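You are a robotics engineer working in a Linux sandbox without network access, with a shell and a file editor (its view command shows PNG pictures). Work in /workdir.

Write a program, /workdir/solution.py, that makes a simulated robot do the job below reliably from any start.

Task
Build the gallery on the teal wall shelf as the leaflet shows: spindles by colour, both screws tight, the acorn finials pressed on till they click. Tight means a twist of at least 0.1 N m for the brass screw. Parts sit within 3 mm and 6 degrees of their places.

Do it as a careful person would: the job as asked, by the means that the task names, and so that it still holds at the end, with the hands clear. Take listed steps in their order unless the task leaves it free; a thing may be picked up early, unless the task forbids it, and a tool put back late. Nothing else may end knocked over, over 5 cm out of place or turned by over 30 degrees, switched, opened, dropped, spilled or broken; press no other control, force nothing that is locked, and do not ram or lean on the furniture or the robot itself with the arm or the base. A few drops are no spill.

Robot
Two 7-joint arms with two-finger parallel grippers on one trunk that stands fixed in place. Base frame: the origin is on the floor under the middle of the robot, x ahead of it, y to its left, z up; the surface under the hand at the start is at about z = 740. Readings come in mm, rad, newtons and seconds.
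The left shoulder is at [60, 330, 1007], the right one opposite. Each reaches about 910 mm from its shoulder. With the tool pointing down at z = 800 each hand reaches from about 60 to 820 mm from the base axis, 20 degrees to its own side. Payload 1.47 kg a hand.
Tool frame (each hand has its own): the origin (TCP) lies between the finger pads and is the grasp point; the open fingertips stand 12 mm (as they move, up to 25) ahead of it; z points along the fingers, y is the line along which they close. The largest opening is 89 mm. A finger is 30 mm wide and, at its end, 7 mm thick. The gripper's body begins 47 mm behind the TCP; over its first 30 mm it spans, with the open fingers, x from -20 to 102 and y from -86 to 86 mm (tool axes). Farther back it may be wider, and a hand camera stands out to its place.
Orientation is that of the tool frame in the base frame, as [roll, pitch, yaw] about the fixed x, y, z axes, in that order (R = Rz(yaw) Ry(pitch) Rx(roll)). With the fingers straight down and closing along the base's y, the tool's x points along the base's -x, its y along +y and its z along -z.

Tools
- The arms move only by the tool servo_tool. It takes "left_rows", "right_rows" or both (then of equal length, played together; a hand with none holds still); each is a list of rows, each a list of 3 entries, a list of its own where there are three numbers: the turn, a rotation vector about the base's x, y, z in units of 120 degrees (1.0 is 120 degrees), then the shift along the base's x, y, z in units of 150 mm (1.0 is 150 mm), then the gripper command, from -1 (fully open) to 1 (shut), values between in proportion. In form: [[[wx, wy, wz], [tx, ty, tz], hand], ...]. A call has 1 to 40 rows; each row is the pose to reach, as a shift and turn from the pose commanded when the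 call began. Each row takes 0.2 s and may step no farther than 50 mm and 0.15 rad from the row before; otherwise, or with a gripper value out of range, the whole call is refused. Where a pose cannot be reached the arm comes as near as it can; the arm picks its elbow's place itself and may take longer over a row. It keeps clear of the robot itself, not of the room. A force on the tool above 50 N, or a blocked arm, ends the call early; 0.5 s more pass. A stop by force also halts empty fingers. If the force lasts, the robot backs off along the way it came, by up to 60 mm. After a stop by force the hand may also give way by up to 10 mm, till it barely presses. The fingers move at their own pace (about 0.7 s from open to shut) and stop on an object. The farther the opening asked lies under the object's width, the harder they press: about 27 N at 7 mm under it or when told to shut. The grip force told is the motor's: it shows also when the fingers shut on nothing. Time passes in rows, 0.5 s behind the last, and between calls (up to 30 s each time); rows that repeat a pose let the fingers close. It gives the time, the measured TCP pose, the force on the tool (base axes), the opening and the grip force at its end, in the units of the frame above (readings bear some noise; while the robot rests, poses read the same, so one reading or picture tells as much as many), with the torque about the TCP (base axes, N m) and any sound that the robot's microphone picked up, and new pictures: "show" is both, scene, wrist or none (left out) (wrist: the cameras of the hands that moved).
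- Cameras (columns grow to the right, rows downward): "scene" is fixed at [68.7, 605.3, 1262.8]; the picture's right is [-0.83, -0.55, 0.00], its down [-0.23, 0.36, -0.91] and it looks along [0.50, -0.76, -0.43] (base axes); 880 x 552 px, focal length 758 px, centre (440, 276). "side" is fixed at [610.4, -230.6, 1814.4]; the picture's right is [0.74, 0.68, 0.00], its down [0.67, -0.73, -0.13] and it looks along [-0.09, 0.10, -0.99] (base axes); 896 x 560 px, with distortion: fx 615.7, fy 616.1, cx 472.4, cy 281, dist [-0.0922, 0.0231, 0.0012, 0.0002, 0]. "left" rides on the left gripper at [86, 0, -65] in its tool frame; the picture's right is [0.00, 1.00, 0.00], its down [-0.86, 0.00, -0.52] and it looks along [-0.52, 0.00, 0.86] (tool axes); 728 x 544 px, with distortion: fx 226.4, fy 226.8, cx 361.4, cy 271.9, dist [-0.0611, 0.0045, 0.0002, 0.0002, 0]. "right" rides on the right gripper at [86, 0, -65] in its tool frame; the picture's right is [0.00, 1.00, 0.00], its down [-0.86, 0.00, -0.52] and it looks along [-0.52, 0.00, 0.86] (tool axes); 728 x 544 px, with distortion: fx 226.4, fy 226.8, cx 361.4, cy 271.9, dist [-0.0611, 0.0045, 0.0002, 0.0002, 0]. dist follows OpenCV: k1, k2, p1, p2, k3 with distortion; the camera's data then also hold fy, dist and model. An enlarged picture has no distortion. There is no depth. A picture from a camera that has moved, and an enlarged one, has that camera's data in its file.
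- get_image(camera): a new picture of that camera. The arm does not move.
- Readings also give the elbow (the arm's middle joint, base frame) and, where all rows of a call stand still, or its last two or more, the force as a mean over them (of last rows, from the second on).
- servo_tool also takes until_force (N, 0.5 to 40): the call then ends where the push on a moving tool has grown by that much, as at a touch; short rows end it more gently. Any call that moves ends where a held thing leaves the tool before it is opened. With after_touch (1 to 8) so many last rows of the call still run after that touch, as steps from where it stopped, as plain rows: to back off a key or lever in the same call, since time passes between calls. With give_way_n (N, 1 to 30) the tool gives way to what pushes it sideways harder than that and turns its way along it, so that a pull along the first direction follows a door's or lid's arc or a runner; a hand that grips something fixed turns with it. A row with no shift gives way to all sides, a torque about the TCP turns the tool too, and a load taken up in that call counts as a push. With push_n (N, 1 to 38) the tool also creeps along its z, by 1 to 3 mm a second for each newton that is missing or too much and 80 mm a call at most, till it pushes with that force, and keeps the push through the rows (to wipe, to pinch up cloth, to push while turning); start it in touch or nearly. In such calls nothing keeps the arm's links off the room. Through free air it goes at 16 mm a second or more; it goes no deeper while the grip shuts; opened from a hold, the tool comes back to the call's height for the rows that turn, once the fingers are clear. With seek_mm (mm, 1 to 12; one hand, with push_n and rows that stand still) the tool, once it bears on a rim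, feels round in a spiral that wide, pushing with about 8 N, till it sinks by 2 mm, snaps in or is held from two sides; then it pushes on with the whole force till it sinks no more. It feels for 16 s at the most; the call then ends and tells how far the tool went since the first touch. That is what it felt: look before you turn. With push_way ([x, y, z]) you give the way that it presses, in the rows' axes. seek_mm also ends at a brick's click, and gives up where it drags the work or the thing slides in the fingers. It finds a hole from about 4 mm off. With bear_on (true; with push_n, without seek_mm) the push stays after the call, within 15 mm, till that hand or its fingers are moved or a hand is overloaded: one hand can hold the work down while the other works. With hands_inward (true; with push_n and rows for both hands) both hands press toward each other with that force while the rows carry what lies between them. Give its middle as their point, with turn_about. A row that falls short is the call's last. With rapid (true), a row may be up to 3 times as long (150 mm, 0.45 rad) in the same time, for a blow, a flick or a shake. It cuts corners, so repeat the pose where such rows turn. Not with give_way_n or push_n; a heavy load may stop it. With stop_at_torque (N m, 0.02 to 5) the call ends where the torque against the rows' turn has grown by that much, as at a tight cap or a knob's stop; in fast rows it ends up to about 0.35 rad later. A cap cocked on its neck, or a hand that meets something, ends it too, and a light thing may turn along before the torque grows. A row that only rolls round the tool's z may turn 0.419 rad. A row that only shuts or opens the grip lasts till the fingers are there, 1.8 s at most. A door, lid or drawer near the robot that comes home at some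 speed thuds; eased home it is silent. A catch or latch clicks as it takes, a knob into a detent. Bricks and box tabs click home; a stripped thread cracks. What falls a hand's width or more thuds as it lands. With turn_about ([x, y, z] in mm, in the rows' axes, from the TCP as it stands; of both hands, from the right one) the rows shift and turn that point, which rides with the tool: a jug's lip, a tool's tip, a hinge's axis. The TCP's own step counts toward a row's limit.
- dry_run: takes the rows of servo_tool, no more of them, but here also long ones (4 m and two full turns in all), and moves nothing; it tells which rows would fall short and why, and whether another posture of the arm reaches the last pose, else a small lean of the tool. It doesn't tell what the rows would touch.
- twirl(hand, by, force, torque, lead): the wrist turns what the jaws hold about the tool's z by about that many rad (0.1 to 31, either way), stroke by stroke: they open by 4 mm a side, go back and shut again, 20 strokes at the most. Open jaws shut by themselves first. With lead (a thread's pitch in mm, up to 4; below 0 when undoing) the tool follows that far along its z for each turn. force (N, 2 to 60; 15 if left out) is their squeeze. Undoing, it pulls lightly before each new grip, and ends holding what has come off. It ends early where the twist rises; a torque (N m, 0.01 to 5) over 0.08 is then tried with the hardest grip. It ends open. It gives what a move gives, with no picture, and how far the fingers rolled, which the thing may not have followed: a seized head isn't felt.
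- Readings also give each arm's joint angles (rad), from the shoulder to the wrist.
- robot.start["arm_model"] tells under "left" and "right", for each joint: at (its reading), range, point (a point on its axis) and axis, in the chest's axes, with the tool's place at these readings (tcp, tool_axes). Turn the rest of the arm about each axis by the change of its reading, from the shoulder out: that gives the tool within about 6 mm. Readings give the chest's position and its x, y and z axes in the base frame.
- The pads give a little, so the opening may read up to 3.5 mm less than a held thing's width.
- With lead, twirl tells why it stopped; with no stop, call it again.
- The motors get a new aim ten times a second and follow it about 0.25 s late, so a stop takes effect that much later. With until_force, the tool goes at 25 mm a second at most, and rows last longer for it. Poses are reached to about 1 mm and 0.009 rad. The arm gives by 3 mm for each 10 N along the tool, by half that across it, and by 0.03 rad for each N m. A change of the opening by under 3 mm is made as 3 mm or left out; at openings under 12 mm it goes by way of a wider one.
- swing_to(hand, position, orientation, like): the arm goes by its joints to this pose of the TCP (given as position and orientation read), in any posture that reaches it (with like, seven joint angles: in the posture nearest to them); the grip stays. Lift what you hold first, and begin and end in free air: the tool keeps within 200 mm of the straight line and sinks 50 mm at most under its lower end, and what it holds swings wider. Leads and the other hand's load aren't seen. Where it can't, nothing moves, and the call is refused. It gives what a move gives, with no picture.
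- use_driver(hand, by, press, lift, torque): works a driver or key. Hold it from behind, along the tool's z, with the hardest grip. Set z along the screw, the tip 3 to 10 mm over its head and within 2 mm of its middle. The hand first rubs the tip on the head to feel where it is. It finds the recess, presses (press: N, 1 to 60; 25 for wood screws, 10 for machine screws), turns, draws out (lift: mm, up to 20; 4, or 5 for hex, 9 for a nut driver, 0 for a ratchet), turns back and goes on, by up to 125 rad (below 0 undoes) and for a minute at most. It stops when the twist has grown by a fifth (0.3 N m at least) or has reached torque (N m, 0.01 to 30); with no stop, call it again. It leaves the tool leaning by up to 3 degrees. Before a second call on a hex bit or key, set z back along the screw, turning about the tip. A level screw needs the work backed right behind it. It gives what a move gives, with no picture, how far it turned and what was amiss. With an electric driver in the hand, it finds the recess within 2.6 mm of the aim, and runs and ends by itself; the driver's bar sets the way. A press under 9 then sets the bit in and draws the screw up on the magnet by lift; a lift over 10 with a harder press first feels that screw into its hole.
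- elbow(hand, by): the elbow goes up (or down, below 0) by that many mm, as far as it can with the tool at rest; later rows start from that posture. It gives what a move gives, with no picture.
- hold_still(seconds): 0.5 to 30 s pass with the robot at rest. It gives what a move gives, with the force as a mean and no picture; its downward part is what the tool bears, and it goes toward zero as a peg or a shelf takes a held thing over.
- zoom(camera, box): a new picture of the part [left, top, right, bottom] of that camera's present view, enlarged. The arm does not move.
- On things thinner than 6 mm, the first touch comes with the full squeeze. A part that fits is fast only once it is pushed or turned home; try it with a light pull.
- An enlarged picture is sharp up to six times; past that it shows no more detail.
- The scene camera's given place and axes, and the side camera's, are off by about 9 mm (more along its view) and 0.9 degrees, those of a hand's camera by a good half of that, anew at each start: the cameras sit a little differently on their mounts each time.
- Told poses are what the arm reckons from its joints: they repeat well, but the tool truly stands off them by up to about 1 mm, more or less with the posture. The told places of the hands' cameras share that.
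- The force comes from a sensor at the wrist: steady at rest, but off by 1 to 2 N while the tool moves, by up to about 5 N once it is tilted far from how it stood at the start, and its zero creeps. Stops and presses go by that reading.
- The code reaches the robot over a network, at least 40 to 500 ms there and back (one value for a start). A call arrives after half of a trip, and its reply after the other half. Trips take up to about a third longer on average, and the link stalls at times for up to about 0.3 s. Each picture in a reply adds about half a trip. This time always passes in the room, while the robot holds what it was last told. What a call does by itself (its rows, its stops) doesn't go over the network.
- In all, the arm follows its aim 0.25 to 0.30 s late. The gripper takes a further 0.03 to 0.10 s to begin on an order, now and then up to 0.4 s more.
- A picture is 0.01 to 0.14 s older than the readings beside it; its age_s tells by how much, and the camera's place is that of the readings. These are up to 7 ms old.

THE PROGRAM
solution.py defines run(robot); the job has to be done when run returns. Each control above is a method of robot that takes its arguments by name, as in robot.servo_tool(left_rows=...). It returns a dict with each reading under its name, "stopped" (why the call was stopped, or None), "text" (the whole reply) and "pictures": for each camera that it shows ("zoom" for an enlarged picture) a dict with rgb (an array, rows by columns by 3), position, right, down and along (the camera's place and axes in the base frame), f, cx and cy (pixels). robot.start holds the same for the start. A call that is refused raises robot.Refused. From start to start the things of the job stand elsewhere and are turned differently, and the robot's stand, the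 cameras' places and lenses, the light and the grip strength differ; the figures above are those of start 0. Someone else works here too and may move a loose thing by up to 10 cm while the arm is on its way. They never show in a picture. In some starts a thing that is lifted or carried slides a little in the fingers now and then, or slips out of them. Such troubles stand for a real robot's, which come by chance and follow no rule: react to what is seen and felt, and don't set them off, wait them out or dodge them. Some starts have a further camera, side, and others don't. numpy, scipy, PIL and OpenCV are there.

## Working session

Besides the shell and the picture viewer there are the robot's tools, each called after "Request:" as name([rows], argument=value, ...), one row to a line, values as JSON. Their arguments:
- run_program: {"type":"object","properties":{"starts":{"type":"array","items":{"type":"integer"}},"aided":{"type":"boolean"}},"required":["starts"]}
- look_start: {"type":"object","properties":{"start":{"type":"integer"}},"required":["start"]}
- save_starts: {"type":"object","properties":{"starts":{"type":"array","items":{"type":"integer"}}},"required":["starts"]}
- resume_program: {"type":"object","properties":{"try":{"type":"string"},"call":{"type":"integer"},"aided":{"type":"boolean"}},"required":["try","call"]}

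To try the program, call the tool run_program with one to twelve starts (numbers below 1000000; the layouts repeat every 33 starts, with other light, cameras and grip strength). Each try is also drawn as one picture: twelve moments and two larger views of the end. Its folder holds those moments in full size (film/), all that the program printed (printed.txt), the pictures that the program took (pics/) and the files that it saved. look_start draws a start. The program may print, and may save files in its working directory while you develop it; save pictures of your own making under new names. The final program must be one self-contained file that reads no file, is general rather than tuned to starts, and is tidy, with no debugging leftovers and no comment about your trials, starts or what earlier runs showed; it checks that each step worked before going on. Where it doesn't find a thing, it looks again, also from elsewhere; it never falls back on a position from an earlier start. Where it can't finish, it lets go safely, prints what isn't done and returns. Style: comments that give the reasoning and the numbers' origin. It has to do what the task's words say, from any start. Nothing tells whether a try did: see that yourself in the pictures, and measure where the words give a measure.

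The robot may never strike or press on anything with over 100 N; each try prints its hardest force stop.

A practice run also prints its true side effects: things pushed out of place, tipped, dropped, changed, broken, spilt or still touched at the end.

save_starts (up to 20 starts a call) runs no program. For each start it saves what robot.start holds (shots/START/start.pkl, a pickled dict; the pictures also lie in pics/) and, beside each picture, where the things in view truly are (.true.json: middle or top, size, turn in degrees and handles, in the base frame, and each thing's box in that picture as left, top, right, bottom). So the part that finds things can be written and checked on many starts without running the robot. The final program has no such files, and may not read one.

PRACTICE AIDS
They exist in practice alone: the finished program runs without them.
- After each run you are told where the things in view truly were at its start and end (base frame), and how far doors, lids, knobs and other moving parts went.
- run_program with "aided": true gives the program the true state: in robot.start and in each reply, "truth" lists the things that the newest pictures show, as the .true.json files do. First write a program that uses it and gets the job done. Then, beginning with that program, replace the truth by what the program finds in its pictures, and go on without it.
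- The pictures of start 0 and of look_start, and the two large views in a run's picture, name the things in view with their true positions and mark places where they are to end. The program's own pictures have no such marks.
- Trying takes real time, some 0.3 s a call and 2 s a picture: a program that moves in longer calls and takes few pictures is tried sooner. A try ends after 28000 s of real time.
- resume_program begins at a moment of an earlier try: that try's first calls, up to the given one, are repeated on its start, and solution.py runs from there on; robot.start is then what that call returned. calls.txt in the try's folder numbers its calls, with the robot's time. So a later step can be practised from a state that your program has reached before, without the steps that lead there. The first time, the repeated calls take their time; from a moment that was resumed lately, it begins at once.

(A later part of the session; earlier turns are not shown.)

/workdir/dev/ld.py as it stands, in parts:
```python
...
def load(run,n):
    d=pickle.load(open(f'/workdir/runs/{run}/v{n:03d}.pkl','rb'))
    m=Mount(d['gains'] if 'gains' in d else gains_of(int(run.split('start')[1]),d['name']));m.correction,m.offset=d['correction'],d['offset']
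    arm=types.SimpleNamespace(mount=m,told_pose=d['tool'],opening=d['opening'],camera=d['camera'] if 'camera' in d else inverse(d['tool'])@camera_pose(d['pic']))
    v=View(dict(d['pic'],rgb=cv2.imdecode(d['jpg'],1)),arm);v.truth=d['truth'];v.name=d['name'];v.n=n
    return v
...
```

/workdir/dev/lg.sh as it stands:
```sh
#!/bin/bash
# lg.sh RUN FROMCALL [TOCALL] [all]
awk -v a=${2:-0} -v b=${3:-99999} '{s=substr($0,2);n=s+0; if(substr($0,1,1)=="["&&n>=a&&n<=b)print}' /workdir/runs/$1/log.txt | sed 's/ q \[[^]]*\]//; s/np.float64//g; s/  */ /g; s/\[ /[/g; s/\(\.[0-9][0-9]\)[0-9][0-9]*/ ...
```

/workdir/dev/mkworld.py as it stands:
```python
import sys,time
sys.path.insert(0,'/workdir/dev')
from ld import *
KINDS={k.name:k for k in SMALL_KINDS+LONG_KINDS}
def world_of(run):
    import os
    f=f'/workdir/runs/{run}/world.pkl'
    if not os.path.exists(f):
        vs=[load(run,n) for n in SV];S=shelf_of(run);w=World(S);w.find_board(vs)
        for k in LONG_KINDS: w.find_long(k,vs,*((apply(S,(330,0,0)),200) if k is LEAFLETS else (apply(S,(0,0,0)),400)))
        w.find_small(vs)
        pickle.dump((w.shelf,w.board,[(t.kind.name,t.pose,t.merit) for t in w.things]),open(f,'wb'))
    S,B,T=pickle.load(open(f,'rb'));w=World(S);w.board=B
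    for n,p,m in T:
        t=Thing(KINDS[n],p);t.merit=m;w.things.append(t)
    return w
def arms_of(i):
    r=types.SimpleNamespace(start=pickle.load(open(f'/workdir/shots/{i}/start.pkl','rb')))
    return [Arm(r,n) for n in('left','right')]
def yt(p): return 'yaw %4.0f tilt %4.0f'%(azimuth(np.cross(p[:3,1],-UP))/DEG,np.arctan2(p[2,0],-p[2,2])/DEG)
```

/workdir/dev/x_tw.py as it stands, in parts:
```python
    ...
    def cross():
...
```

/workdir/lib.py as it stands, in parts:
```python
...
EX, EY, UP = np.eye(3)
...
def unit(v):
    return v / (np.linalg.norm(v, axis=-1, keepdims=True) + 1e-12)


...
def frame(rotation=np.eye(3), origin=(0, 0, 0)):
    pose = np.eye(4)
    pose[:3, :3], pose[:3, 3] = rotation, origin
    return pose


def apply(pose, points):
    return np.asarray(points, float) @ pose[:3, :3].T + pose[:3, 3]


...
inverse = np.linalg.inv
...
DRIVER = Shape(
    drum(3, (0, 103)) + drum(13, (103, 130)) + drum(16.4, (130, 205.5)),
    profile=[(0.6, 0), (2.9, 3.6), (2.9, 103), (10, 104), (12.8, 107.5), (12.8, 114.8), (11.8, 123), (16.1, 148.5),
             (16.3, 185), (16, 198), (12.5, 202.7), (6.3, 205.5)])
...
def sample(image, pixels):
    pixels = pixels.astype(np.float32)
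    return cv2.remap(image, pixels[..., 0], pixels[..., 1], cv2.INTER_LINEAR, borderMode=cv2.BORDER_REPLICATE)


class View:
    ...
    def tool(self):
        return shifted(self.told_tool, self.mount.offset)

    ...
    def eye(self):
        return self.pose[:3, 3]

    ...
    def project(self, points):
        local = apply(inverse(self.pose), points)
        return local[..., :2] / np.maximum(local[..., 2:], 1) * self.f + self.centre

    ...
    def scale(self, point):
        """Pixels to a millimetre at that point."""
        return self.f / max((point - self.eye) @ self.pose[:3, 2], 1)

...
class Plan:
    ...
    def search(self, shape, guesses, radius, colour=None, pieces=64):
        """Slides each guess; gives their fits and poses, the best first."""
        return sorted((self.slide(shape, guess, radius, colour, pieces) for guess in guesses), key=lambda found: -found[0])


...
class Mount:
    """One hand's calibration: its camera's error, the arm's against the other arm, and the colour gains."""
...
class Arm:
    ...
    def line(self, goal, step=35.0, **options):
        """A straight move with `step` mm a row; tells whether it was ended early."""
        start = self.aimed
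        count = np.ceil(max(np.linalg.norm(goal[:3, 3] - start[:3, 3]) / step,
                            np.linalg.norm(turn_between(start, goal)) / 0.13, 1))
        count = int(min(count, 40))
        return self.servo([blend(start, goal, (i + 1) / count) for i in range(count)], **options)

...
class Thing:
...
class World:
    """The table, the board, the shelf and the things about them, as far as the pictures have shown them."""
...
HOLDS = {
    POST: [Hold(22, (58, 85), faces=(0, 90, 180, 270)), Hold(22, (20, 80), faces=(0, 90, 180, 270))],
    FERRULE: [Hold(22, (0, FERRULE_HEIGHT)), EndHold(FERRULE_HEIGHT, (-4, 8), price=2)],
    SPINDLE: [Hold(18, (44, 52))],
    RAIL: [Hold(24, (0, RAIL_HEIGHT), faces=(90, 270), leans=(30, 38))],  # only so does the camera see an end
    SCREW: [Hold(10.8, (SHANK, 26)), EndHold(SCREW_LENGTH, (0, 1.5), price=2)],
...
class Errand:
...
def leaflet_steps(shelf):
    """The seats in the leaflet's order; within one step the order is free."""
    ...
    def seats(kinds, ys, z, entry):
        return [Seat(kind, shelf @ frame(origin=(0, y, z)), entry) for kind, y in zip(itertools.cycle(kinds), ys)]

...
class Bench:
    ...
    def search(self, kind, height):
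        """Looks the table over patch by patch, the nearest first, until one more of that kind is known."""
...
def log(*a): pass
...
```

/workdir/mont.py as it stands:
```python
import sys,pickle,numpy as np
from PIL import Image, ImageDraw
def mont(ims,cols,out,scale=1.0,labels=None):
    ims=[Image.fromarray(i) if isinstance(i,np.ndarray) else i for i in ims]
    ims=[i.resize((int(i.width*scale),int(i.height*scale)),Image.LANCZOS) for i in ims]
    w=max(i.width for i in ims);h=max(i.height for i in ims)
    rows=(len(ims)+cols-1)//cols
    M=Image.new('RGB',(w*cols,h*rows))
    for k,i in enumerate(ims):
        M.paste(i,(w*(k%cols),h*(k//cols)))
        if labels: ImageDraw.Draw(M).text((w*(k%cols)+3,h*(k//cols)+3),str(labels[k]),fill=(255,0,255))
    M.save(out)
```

```bash
cd /workdir/dev; cat t_v.py; python3 t_v.py 3 0.7 024_start17:807,812,827,842,860,912
```

```text
from ld import *
from mont import mont
import sys,re
ims=[];lab=[]
for a in sys.argv[3:]:
    run,calls=a.split(':');txt=open(f'/workdir/runs/{run}/log.txt').read()
    for c in calls.split(','):
        n=int(re.search(r'\[ *%s +[0-9.]+\] view (\d+)'%c,txt).group(1));ims.append(load(run,n).rgb);lab.append(f'{c} v{n}')
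mont(ims,int(sys.argv[1]),'/workdir/pics/m.png',float(sys.argv[2]),lab)
```

View /workdir/pics/m.png

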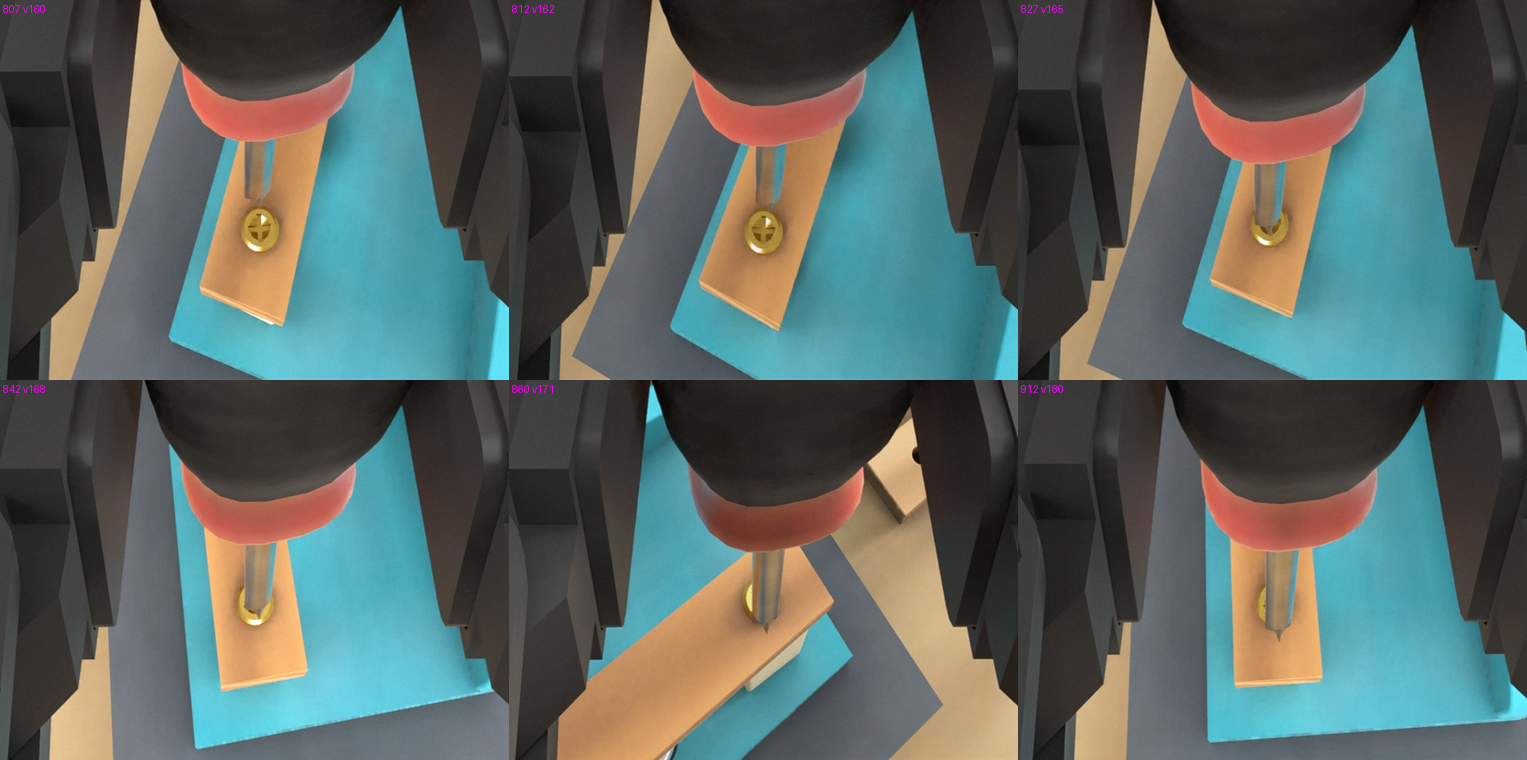

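```bash
cd /workdir/dev; cat ld.py | head -40; cat > t_tip.py <<'EOF'
from ld import *
from mont import mont
import re,sys
def driver_views(run):
    txt=open(f'/workdir/runs/{run}/log.txt').read();out=[]
    for m in re.finditer(r'\[ *(\d+) +[0-9.]+\] driver (\S+) \[([^]]*)\]',txt):
        n=int(re.search(r'\[ *%s +[0-9.]+\] view (\d+)'%m.group(1),txt).group(1))
        out.append((int(m.group(1)),n,float(m.group(2)),np.array(m.group(3).split(),float)))
    return out
if __name__=='__main__':
  ims=[];lab=[]
  for run in sys.argv[1:]:
    for c,n,s,tip in driver_views('024_start'+run)[:8]:
        v=load('024_start'+run,n);p=v.project(apply(v.tool,tip));sc=v.scale(apply(v.tool,tip));h=14*sc
        M=np.array([[95/h,0,95-p[0]*95/h],[0,95/h,95-p[1]*95/h]])
        im=cv2.warpAffine(v.rgb,M,(190,190),flags=cv2.INTER_CUBIC);cv2.line(im,(0,95),(40,95),(255,0,0),1);cv2.line(im,(95,170),(95,190),(255,0,0),1)
        ims.append(im);lab.append(f'{run}:{c} {s:.2f}')
  mont(ims,8,'/workdir/pics/m.png',1,lab)
EOF
python3 t_tip.py 17 12 10 16 14 11
```

```text
import pickle,glob,types,cv2,numpy as np
import lib
from lib import *
np.set_printoptions(precision=2,suppress=True,linewidth=200)
@functools.lru_cache(None)
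def gains_of(i,name): return white_balance(pickle.load(open(f'/workdir/shots/{i}/start.pkl','rb'))['pictures'][name]['rgb'])
def load(run,n):
    d=pickle.load(open(f'/workdir/runs/{run}/v{n:03d}.pkl','rb'))
    m=Mount(d['gains'] if 'gains' in d else gains_of(int(run.split('start')[1]),d['name']));m.correction,m.offset=d['correction'],d['offset']
    arm=types.SimpleNamespace(mount=m,told_pose=d['tool'],opening=d['opening'],camera=d['camera'] if 'camera' in d else inverse(d['tool'])@camera_pose(d['pic']))
    v=View(dict(d['pic'],rgb=cv2.imdecode(d['jpg'],1)),arm);v.truth=d['truth'];v.name=d['name'];v.n=n
    return v
def draw(v,items,im=None):
    im=v.rgb.copy() if im is None else im
    for it in items:
        shape,pose=it[:2];col=it[2] if len(it)>2 else (255,0,0)
        P,T,_=v.outline(shape,pose)
        for a,b in zip(v.project(P-T*.3),v.project(P+T*.3)): cv2.line(im,tuple((a*16).astype(int).tolist()),tuple((b*16).astype(int).tolist()),col,1,cv2.LINE_AA,4)
    return im
def shelf_of(run): return pickle.load(open(f'/workdir/runs/{run}/shelf.pkl','rb'))
SV=[7,8,9,10,17,18,19,20]
def mosaic(views,shelf,z,xr=(-260,300),yr=(-540,540),step=0.6):
    X,Y=np.meshgrid(np.arange(xr[1],xr[0],-step),np.arange(yr[1],yr[0],-step),indexing='ij')
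    G=apply(shelf,np.stack([X,Y,0*X+z],-1));best=np.full(X.shape,1e9);out=np.zeros(X.shape+(3,),np.uint8)
    for v in views:
        d=np.linalg.norm((G-v.eye)[...,:2],axis=-1);px=v.project(G);d[~v.shows(G)|(px[...,1]>470)]+=1e9
        m=d<best;out[m]=sample(v.rgb,px)[m];best=np.minimum(best,d)
    return out
def gridded(im,xr,yr,step,every=50):
    im=im.copy()
    for x in range(-1000,1000,every):
        r=int((xr[1]-x)/step)
        if 0<=r<im.shape[0]: im[r,::3]=(255,0,255);cv2.putText(im,str(x),(2,r-2),0,.4,(255,0,255))
        c=int((yr[1]-x)/step)
        if 0<=c<im.shape[1]: im[::3,c]=(255,0,255);cv2.putText(im,str(x),(c+2,12),0,.4,(255,0,255))
    return im
```

View /workdir/pics/m.png

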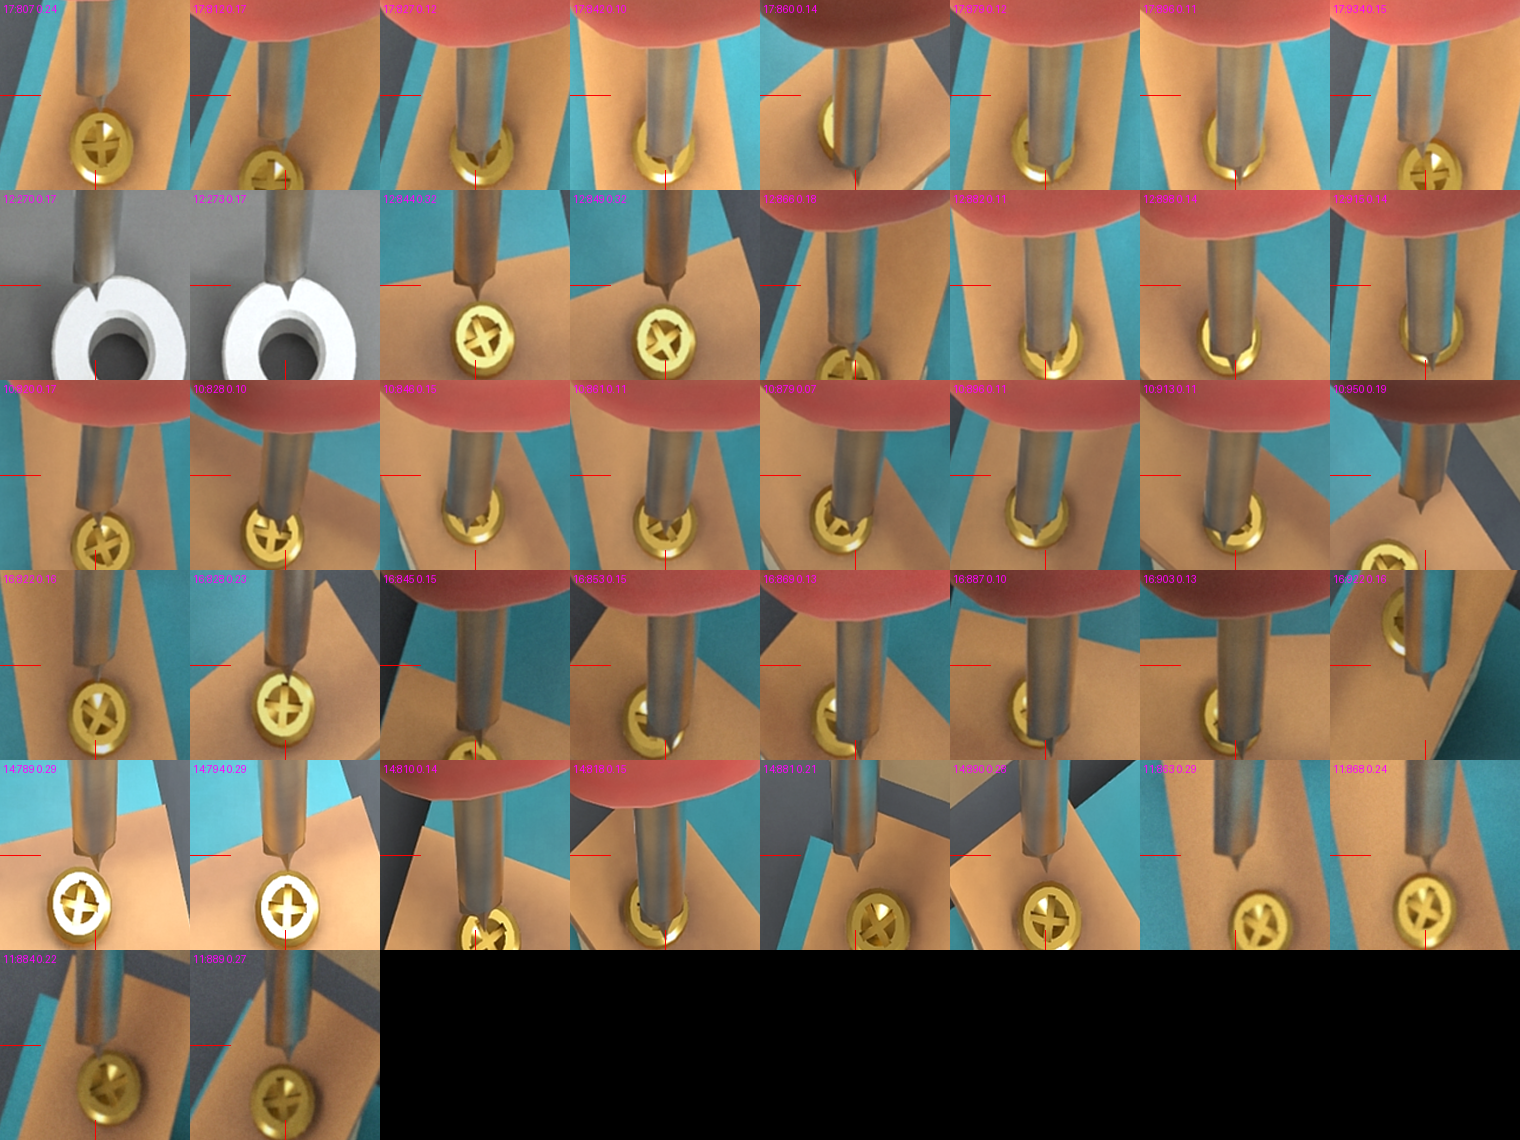

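```bash
cd /workdir; W=190 dev/lg.sh 024_start10 996 1025 all | grep -v "view\|^$" ; for s in 12 14 15 16 17 19 0 10 11; do echo "== $s"; grep -E " stroke " runs/024_start$s/log.txt | sed -E "s/.*stroke ([0-9]+) (\S+) .*'br', ([0-9]+), (-?[0-9]+).*/\1:\2:\3:\4/" | awk -F: '{if($1==0)printf "\n"; if($1>=6) printf "%s:%.2f/%s/%s ",$1,$2,$3-800,$4}'; echo; done
```

```text
996 r sv 5 p [649.4 -224.6 1033.5] yaw 43 tilt 64 w 31.9 28.2 F [-0.6 0.4 -0.9] T [-0.05 -0.02 -0.08] 
998 TWIST -0.00 [('sq', 796, -3), ('br', 845, 88)]
998 swing 2.5 306 40 [0.48 0.27 0.06 1.85 -1.28 1.17 2.03]
999 r sv 1 p [649.1 -224.4 1058.6] yaw 42 tilt 64 w 31.9 28.0 F [-0.7 0.1 -1. ] T [-0.02 -0.02 -0.08] 
1000 r swing_to p [574.1 -161.6 963.9] yaw 9 tilt 9 w 31.9 28.0 F [-0.4 0.5 -0.8] T [-0.09 -0.06 -0.02] 
1001 r swing_to p [650.2 -202.9 1063. ] yaw -47 tilt 64 w 31.9 27.4 F [-0.3 0.2 -0.4] T [0.01 0.05 0.02] 
1003 head 0.91 [1.46 0.78 -0. ]
1003 driver 0.18 [-138.91 2.87 84.55] [0.03 0.02 0.02 0.05 0.18 0.17 0.16 0.11 0.03 0.02 -0.01]
1005 CROSS -0.73 [('sq', 796, -3), ('br', 845, 88)]
1006 r sv 7 p [648.4 -202.1 1027.5] yaw -47 tilt 64 w 31.9 28.0 F [-0.4 0.3 -0.3] T [0.01 0.06 0.01] 
1007 r sv 8 {'until_force': 4} p [648.5 -201.9 1022.4] yaw -47 tilt 64 w 31.9 27.7 F [-0.6 -0.1 0.6] T [-0.02 0.04 0.05] STOP6 force 
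1007 tip at [-0.63 -0.24 -0.39]
1008 r sv 1 p [648.6 -201.7 1022.4] yaw -48 tilt 64 w 31.9 28.0 F [-1.7 -0.2 6.2] T [-0.09 0.13 0.07] 
1009 r sv 14 {'stop_at_torque': 0.5} p [658.2 -199. 1021.9] yaw -87 tilt 64 w 31.9 27.4 F [-0.6 0.5 4.6] T [-0.06 0.09 0.03] 
1009 swung None [-0.05 -1.37 -0.84]
1010 twist [-0.25 0.07 0.04] [-1.1 -0.8 2.8]
1011 r sv 2 p [657. -199.3 1019.2] yaw -83 tilt 65 w 31.9 28.0 F [-0.7 -1.3 3.6] T [-0.22 -0.05 -0.02] 
1011 swung None [0.13 -2.36 -3.46]
1012 twist [-0.22 -0.02 0.07] [-0.9 -1.3 3.9]
1013 r sv 6 p [657.4 -198.7 1033.2] yaw -82 tilt 63 w 31.9 28.2 F [-1.1 1.9 -2.5] T [0.34 0.01 0.08] 
1015 TWIST -0.03 [('sq', 810, -3), ('br', 859, 94)]
1015 swing 1.7 77 40 [-0.39 0.48 0.26 1.58 1.03 1.38 -1.98]
1016 r sv 1 p [657.1 -199.1 1057.1] yaw -83 tilt 64 w 31.9 28.2 F [-0.3 0.6 -2.9] T [0.03 -0.13 0.1 ] 
1017 r swing_to p [643.4 -235.8 1026.7] yaw -65 tilt 42 w 31.9 27.8 F [0.1 2.1 -2.2] T [0.37 -0.03 0.04] stopped (right hand): the force on the tool passed its limit at 50 N (the readings ar
1018 r sv 2 p [643.8 -238.5 1056.9] yaw -65 tilt 43 w 31.9 28.1 F [-0.5 0.5 -1. ] T [-0.03 -0.05 0.04] ['stops so far: 1, the hardest at 50 N']
1019 r sv 1 p [642.6 -235.3 1057.6] yaw -64 tilt 42 w 31.9 28.3 F [-0.7 -0.2 -0.5] T [0.03 -0.02 0.07] ['stops so far: 1, the hardest at 50 N']
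1020 r sv 9 p [771.7 -423.3 871.7] yaw -91 tilt -23 w 31.7 27.7 F [-0.7 0.6 -1.8] T [-0.1 -0.09 -0.04] ['stops so far: 1, the hardest at 50 N']
1021 r sv 2 p [772.2 -423.4 821.6] yaw -91 tilt -23 w 31.7 27.0 F [-0.5 0.5 -1. ] T [-0.11 -0.04 -0.03] ['stops so far: 1, the hardest at 50 N']
1022 r sv 22 {'until_force': 3} p [772.2 -423.2 782.1] yaw -91 tilt -23 w 31.7 28.5 F [-0.5 1.1 0.2] T [-0.2 -0.01 -0.04] STOP22 force ['stops so far: 1, the hardest at 50 N']
1022 peck 0 [-0.14 -0.02 0.2 ] [-0.5 1.1 0.2]
1023 r sv 1 p [772.1 -423.2 782. ] yaw -91 tilt -23 w 40.8 0.1 F [-0.5 0.8 0. ] T [-0.14 -0.04 -0.04] ['stops so far: 1, the hardest at 50 N']
1024 r sv 4 p [772.1 -423.1 830. ] yaw -91 tilt -23 w 40.8 0.1 F [-0.8 0.6 -0.5] T [-0.08 -0.08 -0.05] ['stops so far: 1, the hardest at 50 N']
1024 TROUBLE the right arm was stopped: stopped (right hand): the force on the tool passed its limit at 50 N (the readings are from after the stop); the commanded pose is now the measured on
1024 CHECKPOINT 1024 15 cpu 274
1025 r sv 12 p [717.9 -357.4 883.1] yaw -15 tilt 19 w 40.8 0.0 F [-0.5 0.2 0.1] T [-0.03 -0.04 -0.01] ['stops so far: 1, the hardest at 50 N']
== 12

6:-0.01/47/149 7:0.01/46/-79 8:0.01/46/55 9:0.04/45/-71 10:0.04/45/-73 11:0.02/45/-74 12:0.02/45/-75 13:0.02/45/-75 14:0.02/45/-76 
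6:0.00/47/38 7:0.01/46/167 8:0.01/46/-62 9:0.04/45/172 10:0.03/45/171 11:0.04/45/170 12:0.04/45/169 13:0.03/45/168 14:0.03/45/167 
== 14

6:0.02/47/107 7:0.00/46/-122 8:0.00/46/12 9:0.04/45/-111 10:0.03/45/-113 11:0.03/45/-114 12:0.04/45/-115 13:0.00/45/-111 14:0.04/45/-113 
6:0.00/47/2 7:-0.01/46/133 8:0.00/46/-96 9:-0.01/45/144 10:0.01/45/143 11:0.00/45/141 12:0.00/45/140 13:-0.01/45/140 14:0.01/45/139 
== 15

6:0.01/47/-28 7:-0.01/46/103 8:0.01/46/-125 9:0.04/45/119 10:0.04/45/118 11:0.04/45/117 12:0.04/45/116 13:0.02/45/115 14:0.04/45/114 
6:0.01/47/-56 7:-0.01/46/74 8:0.00/46/-156 9:0.00/45/142 10:0.01/45/91 11:0.00/45/90 12:0.00/45/89 13:0.01/45/88 14:0.01/45/87 
== 16

6:0.00/47/91 7:0.00/46/-133 8:0.00/46/-2 9:0.04/45/-127 10:0.04/45/-129 11:0.03/45/-130 12:0.02/45/-131 13:0.00/45/-130 14:0.02/45/-131 
6:0.00/47/-10 7:0.00/46/121 8:0.01/46/-110 9:0.02/46/128 10:0.01/45/126 11:0.01/45/125 12:0.02/45/124 13:0.00/45/123 14:0.00/45/123 
== 17

6:0.00/47/-26 7:0.01/46/109 8:0.00/46/-118 9:0.02/45/116 10:0.01/45/114 11:0.00/45/113 12:0.01/45/112 13:0.00/45/112 14:0.01/45/112 
6:-0.01/47/9 7:-0.01/46/140 8:0.00/46/-89 9:-0.01/45/149 10:0.01/45/148 11:0.00/45/147 12:-0.01/45/147 13:0.01/45/147 14:0.00/45/147 
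== 19

6:-0.01/47/58 7:0.00/46/-168 8:0.00/46/-33 9:-0.02/45/-163 10:0.01/45/-164 11:0.01/45/-165 12:0.00/45/-166 13:0.01/45/-167 14:0.01/45/-167 
6:-0.01/47/34 7:0.00/46/165 8:-0.01/46/-65 9:0.00/45/180 10:0.00/45/178 11:0.00/45/178 12:0.00/45/177 13:0.00/45/176 14:0.00/45/175 
== 0

6:0.02/47/94 7:-0.01/46/-134 8:0.02/46/-3 9:0.06/45/-130 10:0.03/45/-131 11:0.01/45/-132 12:0.02/45/-133 13:0.01/45/-134 14:0.00/45/-134 
6:0.01/47/-13 7:0.00/46/118 8:0.00/46/-111 9:0.01/45/127 10:0.04/45/125 11:0.01/45/124 12:0.03/45/123 13:0.03/45/122 14:0.03/45/122 
== 10

6:0.00/47/-28 7:0.00/46/103 8:0.00/46/-126 9:0.05/45/109 10:0.06/45/108 11:0.07/45/107 12:0.00/45/106 13:0.05/45/105 14:0.00/45/104 
6:0.00/47/6 7:0.01/46/137 8:0.00/46/-91 9:0.02/45/138 10:0.03/45/137 11:0.01/45/136 12:0.02/45/135 13:0.01/45/134 14:0.01/45/134 
== 11

6:0.00/47/97 7:0.00/46/-132 8:0.00/46/0 9:0.05/45/-125 10:0.04/45/-127 11:0.04/45/-128 12:0.03/45/-129 13:0.04/45/-130 14:0.02/45/-130 
6:0.00/47/-5 7:0.00/46/126 8:0.00/46/-103 9:0.04/45/131 10:0.01/45/128 11:0.01/45/126 12:0.00/45/127 13:0.00/45/126 14:0.00/45/126 
```

```bash
cd /workdir/dev; sed -n 1,75p ../src/c_vision.py
```

```text
# ---------------------------------------------------------------------------------------------
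# Vision: pictures, and fitting a shape's edges to them
# ---------------------------------------------------------------------------------------------

TABLE_GUESS = 740.0  # the height given for the work surface, used until the shelf has been touched


def camera_pose(picture):
    axes = np.stack([picture["right"], picture["down"], picture["along"]], 1)
    return frame(Rotation.from_matrix(axes).as_matrix(), picture["position"])


def to_lab(rgb):
    return cv2.cvtColor(rgb.astype(np.float32) / 255, cv2.COLOR_RGB2Lab)


def log_tone(rgb):
    """Logarithms of red over green, blue over green, and green. Shade leaves the first two as they are."""
    logs = np.log(rgb.astype(np.float32) + 4)
    return np.stack([logs[..., 0] - logs[..., 1], logs[..., 2] - logs[..., 1], logs[..., 1]], -1)


def white_balance(rgb):
    """Gains that make this picture grey on the whole, as the room, the table and the hand are."""
    red, blue, _ = np.median(log_tone(rgb), (0, 1))
    gains = np.exp([-red, 0, -blue])
    return gains / gains.min()


def likeness(tone, colour):
    """How well tones fit a colour, from 0 to 1.

    A colour is a middle tone and its spread. For metal those of its glint follow, which counts half.
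    """
    fits = [np.exp(-(((tone - middle) / spread) ** 2).sum(-1)) for middle, spread in np.float32(colour).reshape(-1, 2, 3)]
    return functools.reduce(lambda body, glint: np.maximum(body, glint / 2), fits)


def sample(image, pixels):
    pixels = pixels.astype(np.float32)
    return cv2.remap(image, pixels[..., 0], pixels[..., 1], cv2.INTER_LINEAR, borderMode=cv2.BORDER_REPLICATE)


class View:
    """An enlarged (so undistorted) picture of a hand camera, with the hand as it stood."""

    def __init__(self, picture, arm):
        self.rgb, self.f = np.minimum(picture["rgb"] * arm.mount.gains, 255).astype(np.uint8), picture["f"]
        self.centre = np.array([picture["cx"], picture["cy"]]) - 0.5
        self.size = np.array(self.rgb.shape[1::-1])
        self.mount = arm.mount
        self.told_tool, self.camera = arm.told_pose, arm.camera
        self.opening = arm.opening
        self.lab = cv2.GaussianBlur(to_lab(self.rgb), (0, 0), 0.8)

    def tone(self):
        """The picture's log tones, the third being by how much a small patch outshines what is around it."""
        tone = log_tone(cv2.GaussianBlur(self.rgb, (0, 0), 1.0))
        side = int(45 * self.f / max(self.eye[2] - TABLE_GUESS, 60))  # 45 mm is wider than any small part
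        tone[..., 2] = np.minimum(cv2.morphologyEx(tone[..., 2].copy(), cv2.MORPH_TOPHAT, np.ones((side, side))), 0.4)
        return tone

    @property
    def pose(self):
        return self.tool @ self.camera @ self.mount.correction

    @property
    def tool(self):
        return shifted(self.told_tool, self.mount.offset)

    @property
    def eye(self):
```

```bash
cd /workdir/dev; cat > t_tip2.py <<'EOF'
from t_tip import *
def find_tip(view, held, full=False):
    pose = view.tool @ held
    grip, sideways = apply(pose, np.mean(HOLDS[DRIVER][0].zone) * UP), view.tool[:3, 1]
    shifts = np.stack(np.meshgrid(np.arange(-14, 14.1, 0.25), np.arange(-3, 3.1, 0.25)), -1).reshape(-1, 1, 2)
    tips = pose[:3, 3] + shifts @ np.array([np.cross(sideways, pose[:3, 2]), sideways])
    axes = unit(grip - tips)
    across = unit(np.cross(axes, tips - view.eye))

    def contrast(points, way):
        a, b = (sample(view.lab, view.project(points + side * way)) for side in (0.55, -0.55))
        return np.minimum(np.linalg.norm(a - b, axis=-1) / CAP, 1).mean(1)

    def flanks(low, high):
        shaft = tips + np.linspace(low, high, 14)[:, None] * axes
        return (contrast(shaft + 2.9 * across, across) + contrast(shaft - 2.9 * across, across)) / 2

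    end = contrast(tips + np.array([-2.4, -2, -1.6, -1.2, 1.2, 1.6, 2, 2.4])[:, None] * across, np.cross(across, axes))
    scores = flanks(4, 35) - flanks(-25, -5) + end
    best = scores.argmax()
    far=np.linalg.norm(tips[:,0]-tips[best,0],axis=1)>2.5
    return scores[best],scores[far].max(),apply(inverse(view.tool),tips[best,0])
CAP=12
def held_of(tip,grip):
    ax=unit(grip-tip);return frame(np.stack([np.cross(EY,ax),EY,ax],1)@np.eye(3),tip)
if __name__=='__main__':
  ims=[];lab=[]
  for run in sys.argv[1:]:
    txt=open(f'/workdir/runs/024_start{run}/log.txt').read()
    picks=[(int(m.group(1)),np.array(m.group(2).split(),float),np.array(m.group(3).split(),float)) for m in re.finditer(r'\[ *(\d+) +[0-9.]+\] picked \[([^]]*)\] \[([^]]*)\]',txt)]
    for c,n,s,tip in driver_views('024_start'+run)[:8]:
        _,o,ax=[p for p in picks if p[0]<c][-1]
        v=load('024_start'+run,n);held=held_of(o,o+155*unit(ax));s,s2,tip=find_tip(v,held)
        p=v.project(apply(v.tool,tip));sc=v.scale(apply(v.tool,tip));h=14*sc
        M=np.array([[95/h,0,95-p[0]*95/h],[0,95/h,95-p[1]*95/h]])
        im=cv2.warpAffine(v.rgb,M,(190,190),flags=cv2.INTER_CUBIC);cv2.line(im,(0,95),(40,95),(255,0,0),1);cv2.line(im,(95,170),(95,190),(255,0,0),1)
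        ims.append(im);lab.append(f'{run}:{c} {s:.2f} {s2:.2f} {(tip-o)[2]:.1f} {(tip-o)[1]:.1f}')
  mont(ims,8,'/workdir/pics/m.png',1,lab)
EOF
python3 t_tip2.py 17 12 10 16 14 11 0
```

```text
(no output)
```

View /workdir/pics/m.png

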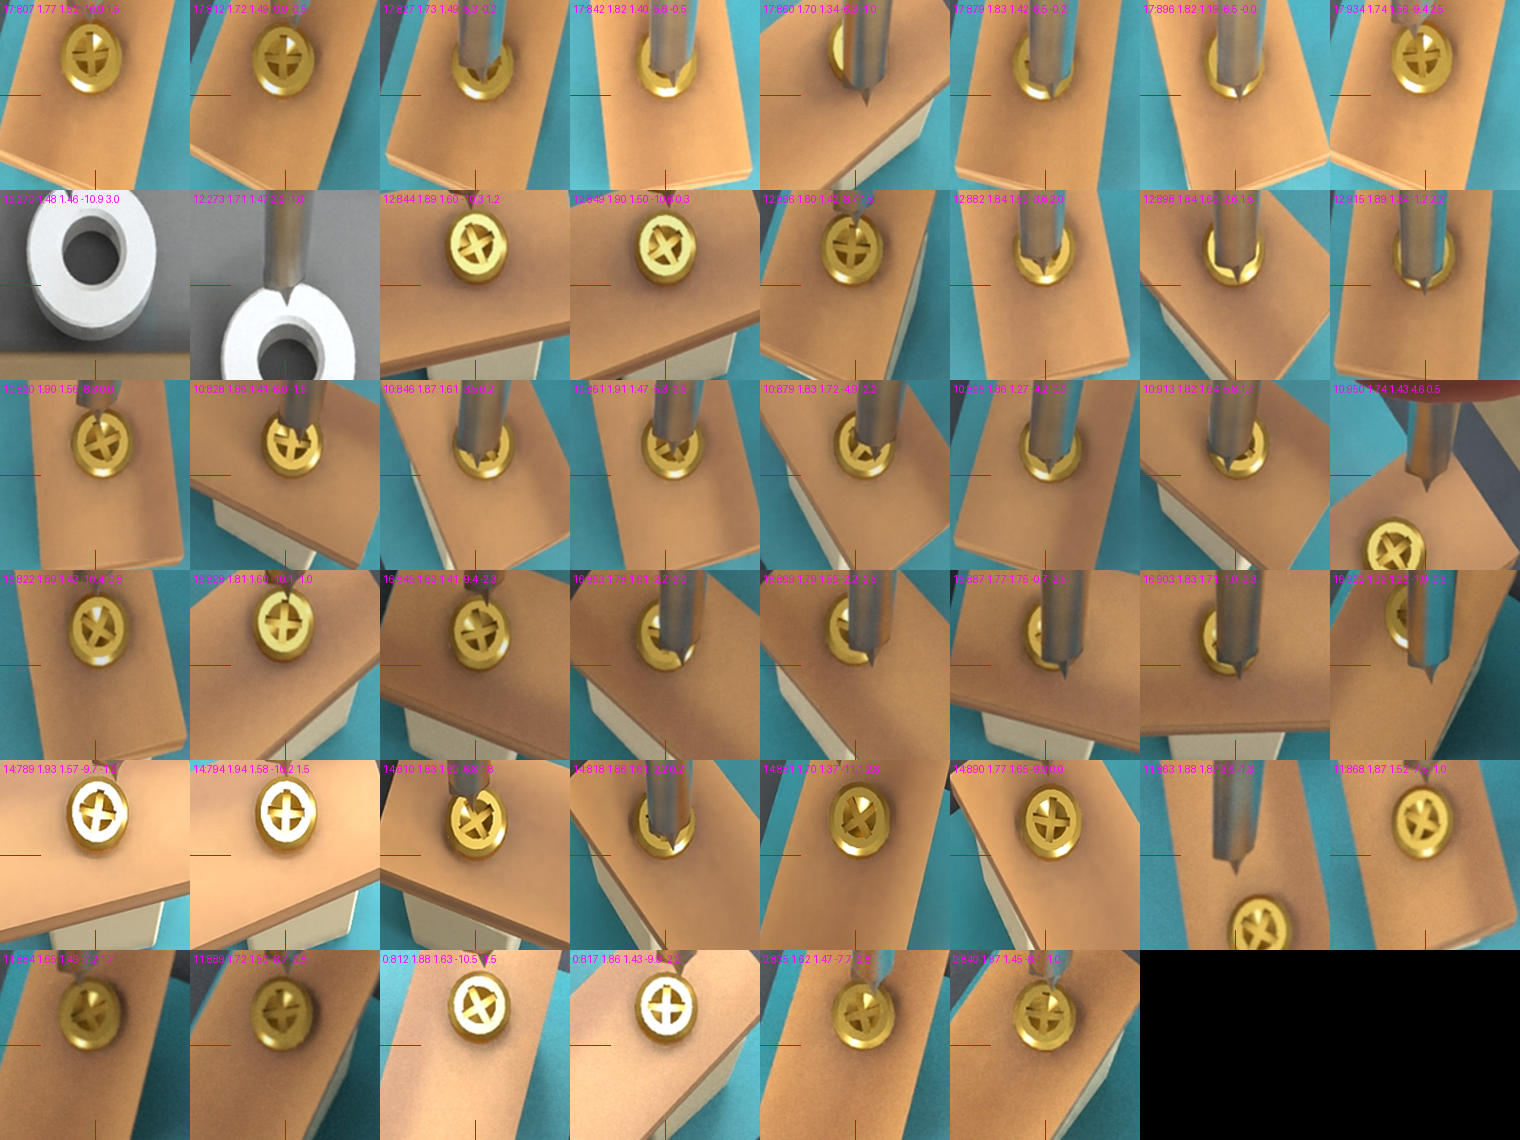

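```bash
cd /workdir; W=190 dev/lg.sh 024_start1 228 262 | head -20; echo; W=190 dev/lg.sh 024_start10 795 818 | head -20; echo;  W=190 dev/lg.sh 024_start12 1092 1135 | head -30; ls runs/024_start1/cp*; cat > dev/cpw.py <<'EOF'
from mkworld import *
import __main__
def bench_at(run,call):
    d=pickle.load(open(f'/workdir/runs/{run}/cp{call:04d}.pkl','rb'));i=int(run.split('start')[1])
    import os
    arms=arms_of(i if os.path.exists(f'/workdir/shots/{i}') else 0)
    for a,v in zip(arms,d['arms']):
        a.mount=Mount(v[2]);a.mount.correction,a.mount.offset=v[:2];a.aim,a.grip,a.lens,a.camera,a.shoulder=v[3:]
    w=World(d['shelf']);w.board=d['board'];steps=leaflet_steps(w.shelf);seats=[s for st in steps for s in st]
    for n,p,m,sa,si in d['things']:
        t=Thing(KINDS[n],p);t.merit,t.set_aside=m,sa;w.things.append(t)
        if si is not None: t.seat=seats[si];t.seat.thing=t
    for s,x in zip(seats,d['extra']): s.fast,s.pose,s.entry,s.checked=x
    return w,arms,steps
EOF
```

```text
229 held 1.00 [0.04 -0.14 0.36] [0.02 0.01 -0.01]
229 seat [0.96 249.69] [0.22 -0.27 -0.29] [1.04 -0.15 1.93]
231 r sv 5 {'until_force': 6} p [708.3 22.1 800.1] yaw -135 tilt -30 w 20.8 27.7 F [-2.2 -0.9 5.8] T [-0.13 0.07 -0.03] 
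231 peck 0 [0.12 0.29 -0.17] [-2.2 -0.9 5.8]
233 held 1.00 [-0. 0. -0.] [0.04 -0.05 -0.02]
233 INSERTED ferrule [0.1 0.38 -0.17] [-2.1 -0.8 5.7] 0
237 seat [1. 106.58] [-0.05 -0.38 -0.27] [-0.65 0.06 -1.08]
237 SEATED? ferrule 1.00 [0.19 0.38 -0.15] [0. 0.08 -0.04]
237 CHECKPOINT 237 6 cpu 118
241 TOW [847.28 -61.91 756.59] [-17.36 -98.48 0. ]
244 TROUBLE no screwdriver is found that can be gripped 
244 CHECKPOINT 244 6 cpu 193
247 TOW [847.36 -62.34 756.61] [-13.89 -78.78 0. ]
250 TROUBLE no screwdriver is found that can be gripped 
250 CHECKPOINT 250 6 cpu 266
253 TOW [847.27 -62.04 756.62] [-13.89 -78.78 0. ]
256 TROUBLE no screwdriver is found that can be gripped 
256 CHECKPOINT 256 6 cpu 334
259 TOW [847.44 -62.25 756.64] [-13.89 -78.78 0. ]
262 TROUBLE no screwdriver is found that can be gripped 

795 seat [0.86 277.73] [4.77 -1.24 -0.45] [-0.06 3.28 -4.26]
795 SEATED? screw 0.99 [-0.02 0.38 -0.99] [1.02 -1.01 -0. ]
795 CHECKPOINT 795 15 cpu 237
800 shelf ((1.0), (151.99)) [1.38 -0.53 -0. ] [0. 0. -0.45]
803 TROUBLE no screwdriver is found that can be gripped 
803 CHECKPOINT 803 15 cpu 240
809 inspect screwdriver [774.06 -364.63 763.27] [-0.01 -1. 0.06] [0.99 465.65 1. ] moved [-0.28 0.19 -0.12]
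809 plan right Hold 2.7 [771.58 -421.81 781.45] yaw -90 tilt -18 45 -> [657.54 -214.35 857.88] yaw 75 tilt 68
813 approach [774.58 -365.11 763.04] [-0.01 -1. 0.06] 0.89 0.82
814 r sv 7 {'until_force': 4} p [773.4 -423.3 781.5] yaw -90 tilt -18 w 44.9 0.1 F [-0.4 0.4 -0.2] T [-0.08 -0.04 -0.02] 
815 picked [-144.85 0.47 74.43] [0.93 -0. -0.38] [-0.3 0.5 0. ]
816 swing 1.6 78 40 [-0.11 0.49 -0.12 1.57 1.22 1.53 -2.08]

1093 r sv 22 {'until_force': 3} p [772.4 -385.9 779. ] yaw -90 tilt -16 w 32.5 28.0 F [-0.4 0.5 -0.8] T [-0.09 -0.03 -0.01] STOP21 force 
1093 peck 0 [0.48 0.15 2.92] [-0.4 0.5 -0.8]
1095 TROUBLE a screw's head is not down on the rail 
1095 CHECKPOINT 1095 15 cpu 321
1100 second look finial [640.53 -358.39 759.31] 3.8 -> finial [640.81 -358.46 759.29] [-0.07 0.99 -0.08] 4.3 [0.92 135.24 0.72]
1102 second look finial [730.11 -358.53 759.33] 4.0 -> finial [730.25 -358.48 759.35] [0.16 -0.98 -0.09] 4.4 [0.88 176.95 0.8 ]
1102 inspect screwdriver [770.89 -308.23 762.12] [-0.02 -1. 0.07] [0.97 467.79 1. ] moved [-1.63 4.4 -2.01]
1102 TROUBLE no grip on the screwdriver has room 
1102 CHECKPOINT 1102 15 cpu 325
1110 second look finial [729.03 -358.99 759.34] 6.2 -> finial [729.41 -359.03 759.31] [0.18 -0.98 -0.09] 5.8 [0.95 142.76 0.96]
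1110 inspect finial [729.41 -359.03 759.31] [0.18 -0.98 -0.09] [0.95 142.76 0.96] moved [-0.39 -0.49 -0.04]
1110 plan right EndHold 5.4 [729.41 -359.03 775.48] yaw 10 tilt 0 41 -> [516.94 9.4 760.64] yaw -30 tilt 0
1114 approach [730.36 -359.05 759.09] [0.15 -0.98 -0.09] 0.94 1.38
1115 r sv 5 {'until_force': 4} p [729.7 -359.6 775.2] yaw 10 tilt 0 w 41.2 0.0 F [-0.9 0.5 -1.1] T [-0.07 -0.11 0.01] 
1116 picked [1.17 -14.88 14.91] [-0.03 0.99 0.1 ] [-0.9 0.6 -0.9]
1121 r sv 6 {'until_force': 3} p [510. -3.9 775.2] yaw -30 tilt 0 w 28.8 28.2 F [-0.8 0.8 -0.8] T [-0.12 -0.07 0.01] STOP6 force 
1128 inspect screwdriver [770.58 -309.02 761.89] [-0.02 -1. 0.05] [0.98 462.66 1. ] moved [0.58 0.39 -0.13]
1128 plan right Hold 2.4 [767.52 -364.88 780.13] yaw -91 tilt -19 45 -> [657.43 107.39 856.38] yaw 30 tilt 68
1132 approach [770.11 -309.26 761.69] [-0.02 -1. 0.04] 0.87 1.69
1133 r sv 6 {'until_force': 4} p [766.7 -364.8 780.5] yaw -91 tilt -19 w 45.2 0.0 F [-0.8 0.8 -1.3] T [-0.04 -0.1 -0.05] 
1134 picked [-141.99 -0.59 74.27] [0.93 0. -0.37] [-0.6 0.9 -1.3]
1135 swing 1.8 18 40 [0.6 0.42 0. 1.65 -2.22 0.19 2.28]
runs/024_start1/cp0074.pkl
runs/024_start1/cp0102.pkl
runs/024_start1/cp0129.pkl
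runs/024_start1/cp0153.pkl
runs/024_start1/cp0182.pkl
runs/024_start1/cp0209.pkl
runs/024_start1/cp0237.pkl
runs/024_start1/cp0244.pkl
runs/024_start1/cp0250.pkl
runs/024_start1/cp0256.pkl
runs/024_start1/cp0262.pkl
runs/024_start1/cp0268.pkl
runs/024_start1/cp0274.pkl
runs/024_start1/cp0280.pkl
runs/024_start1/cp0286.pkl
runs/024_start1/cp0292.pkl
runs/024_start1/cp0298.pkl
```

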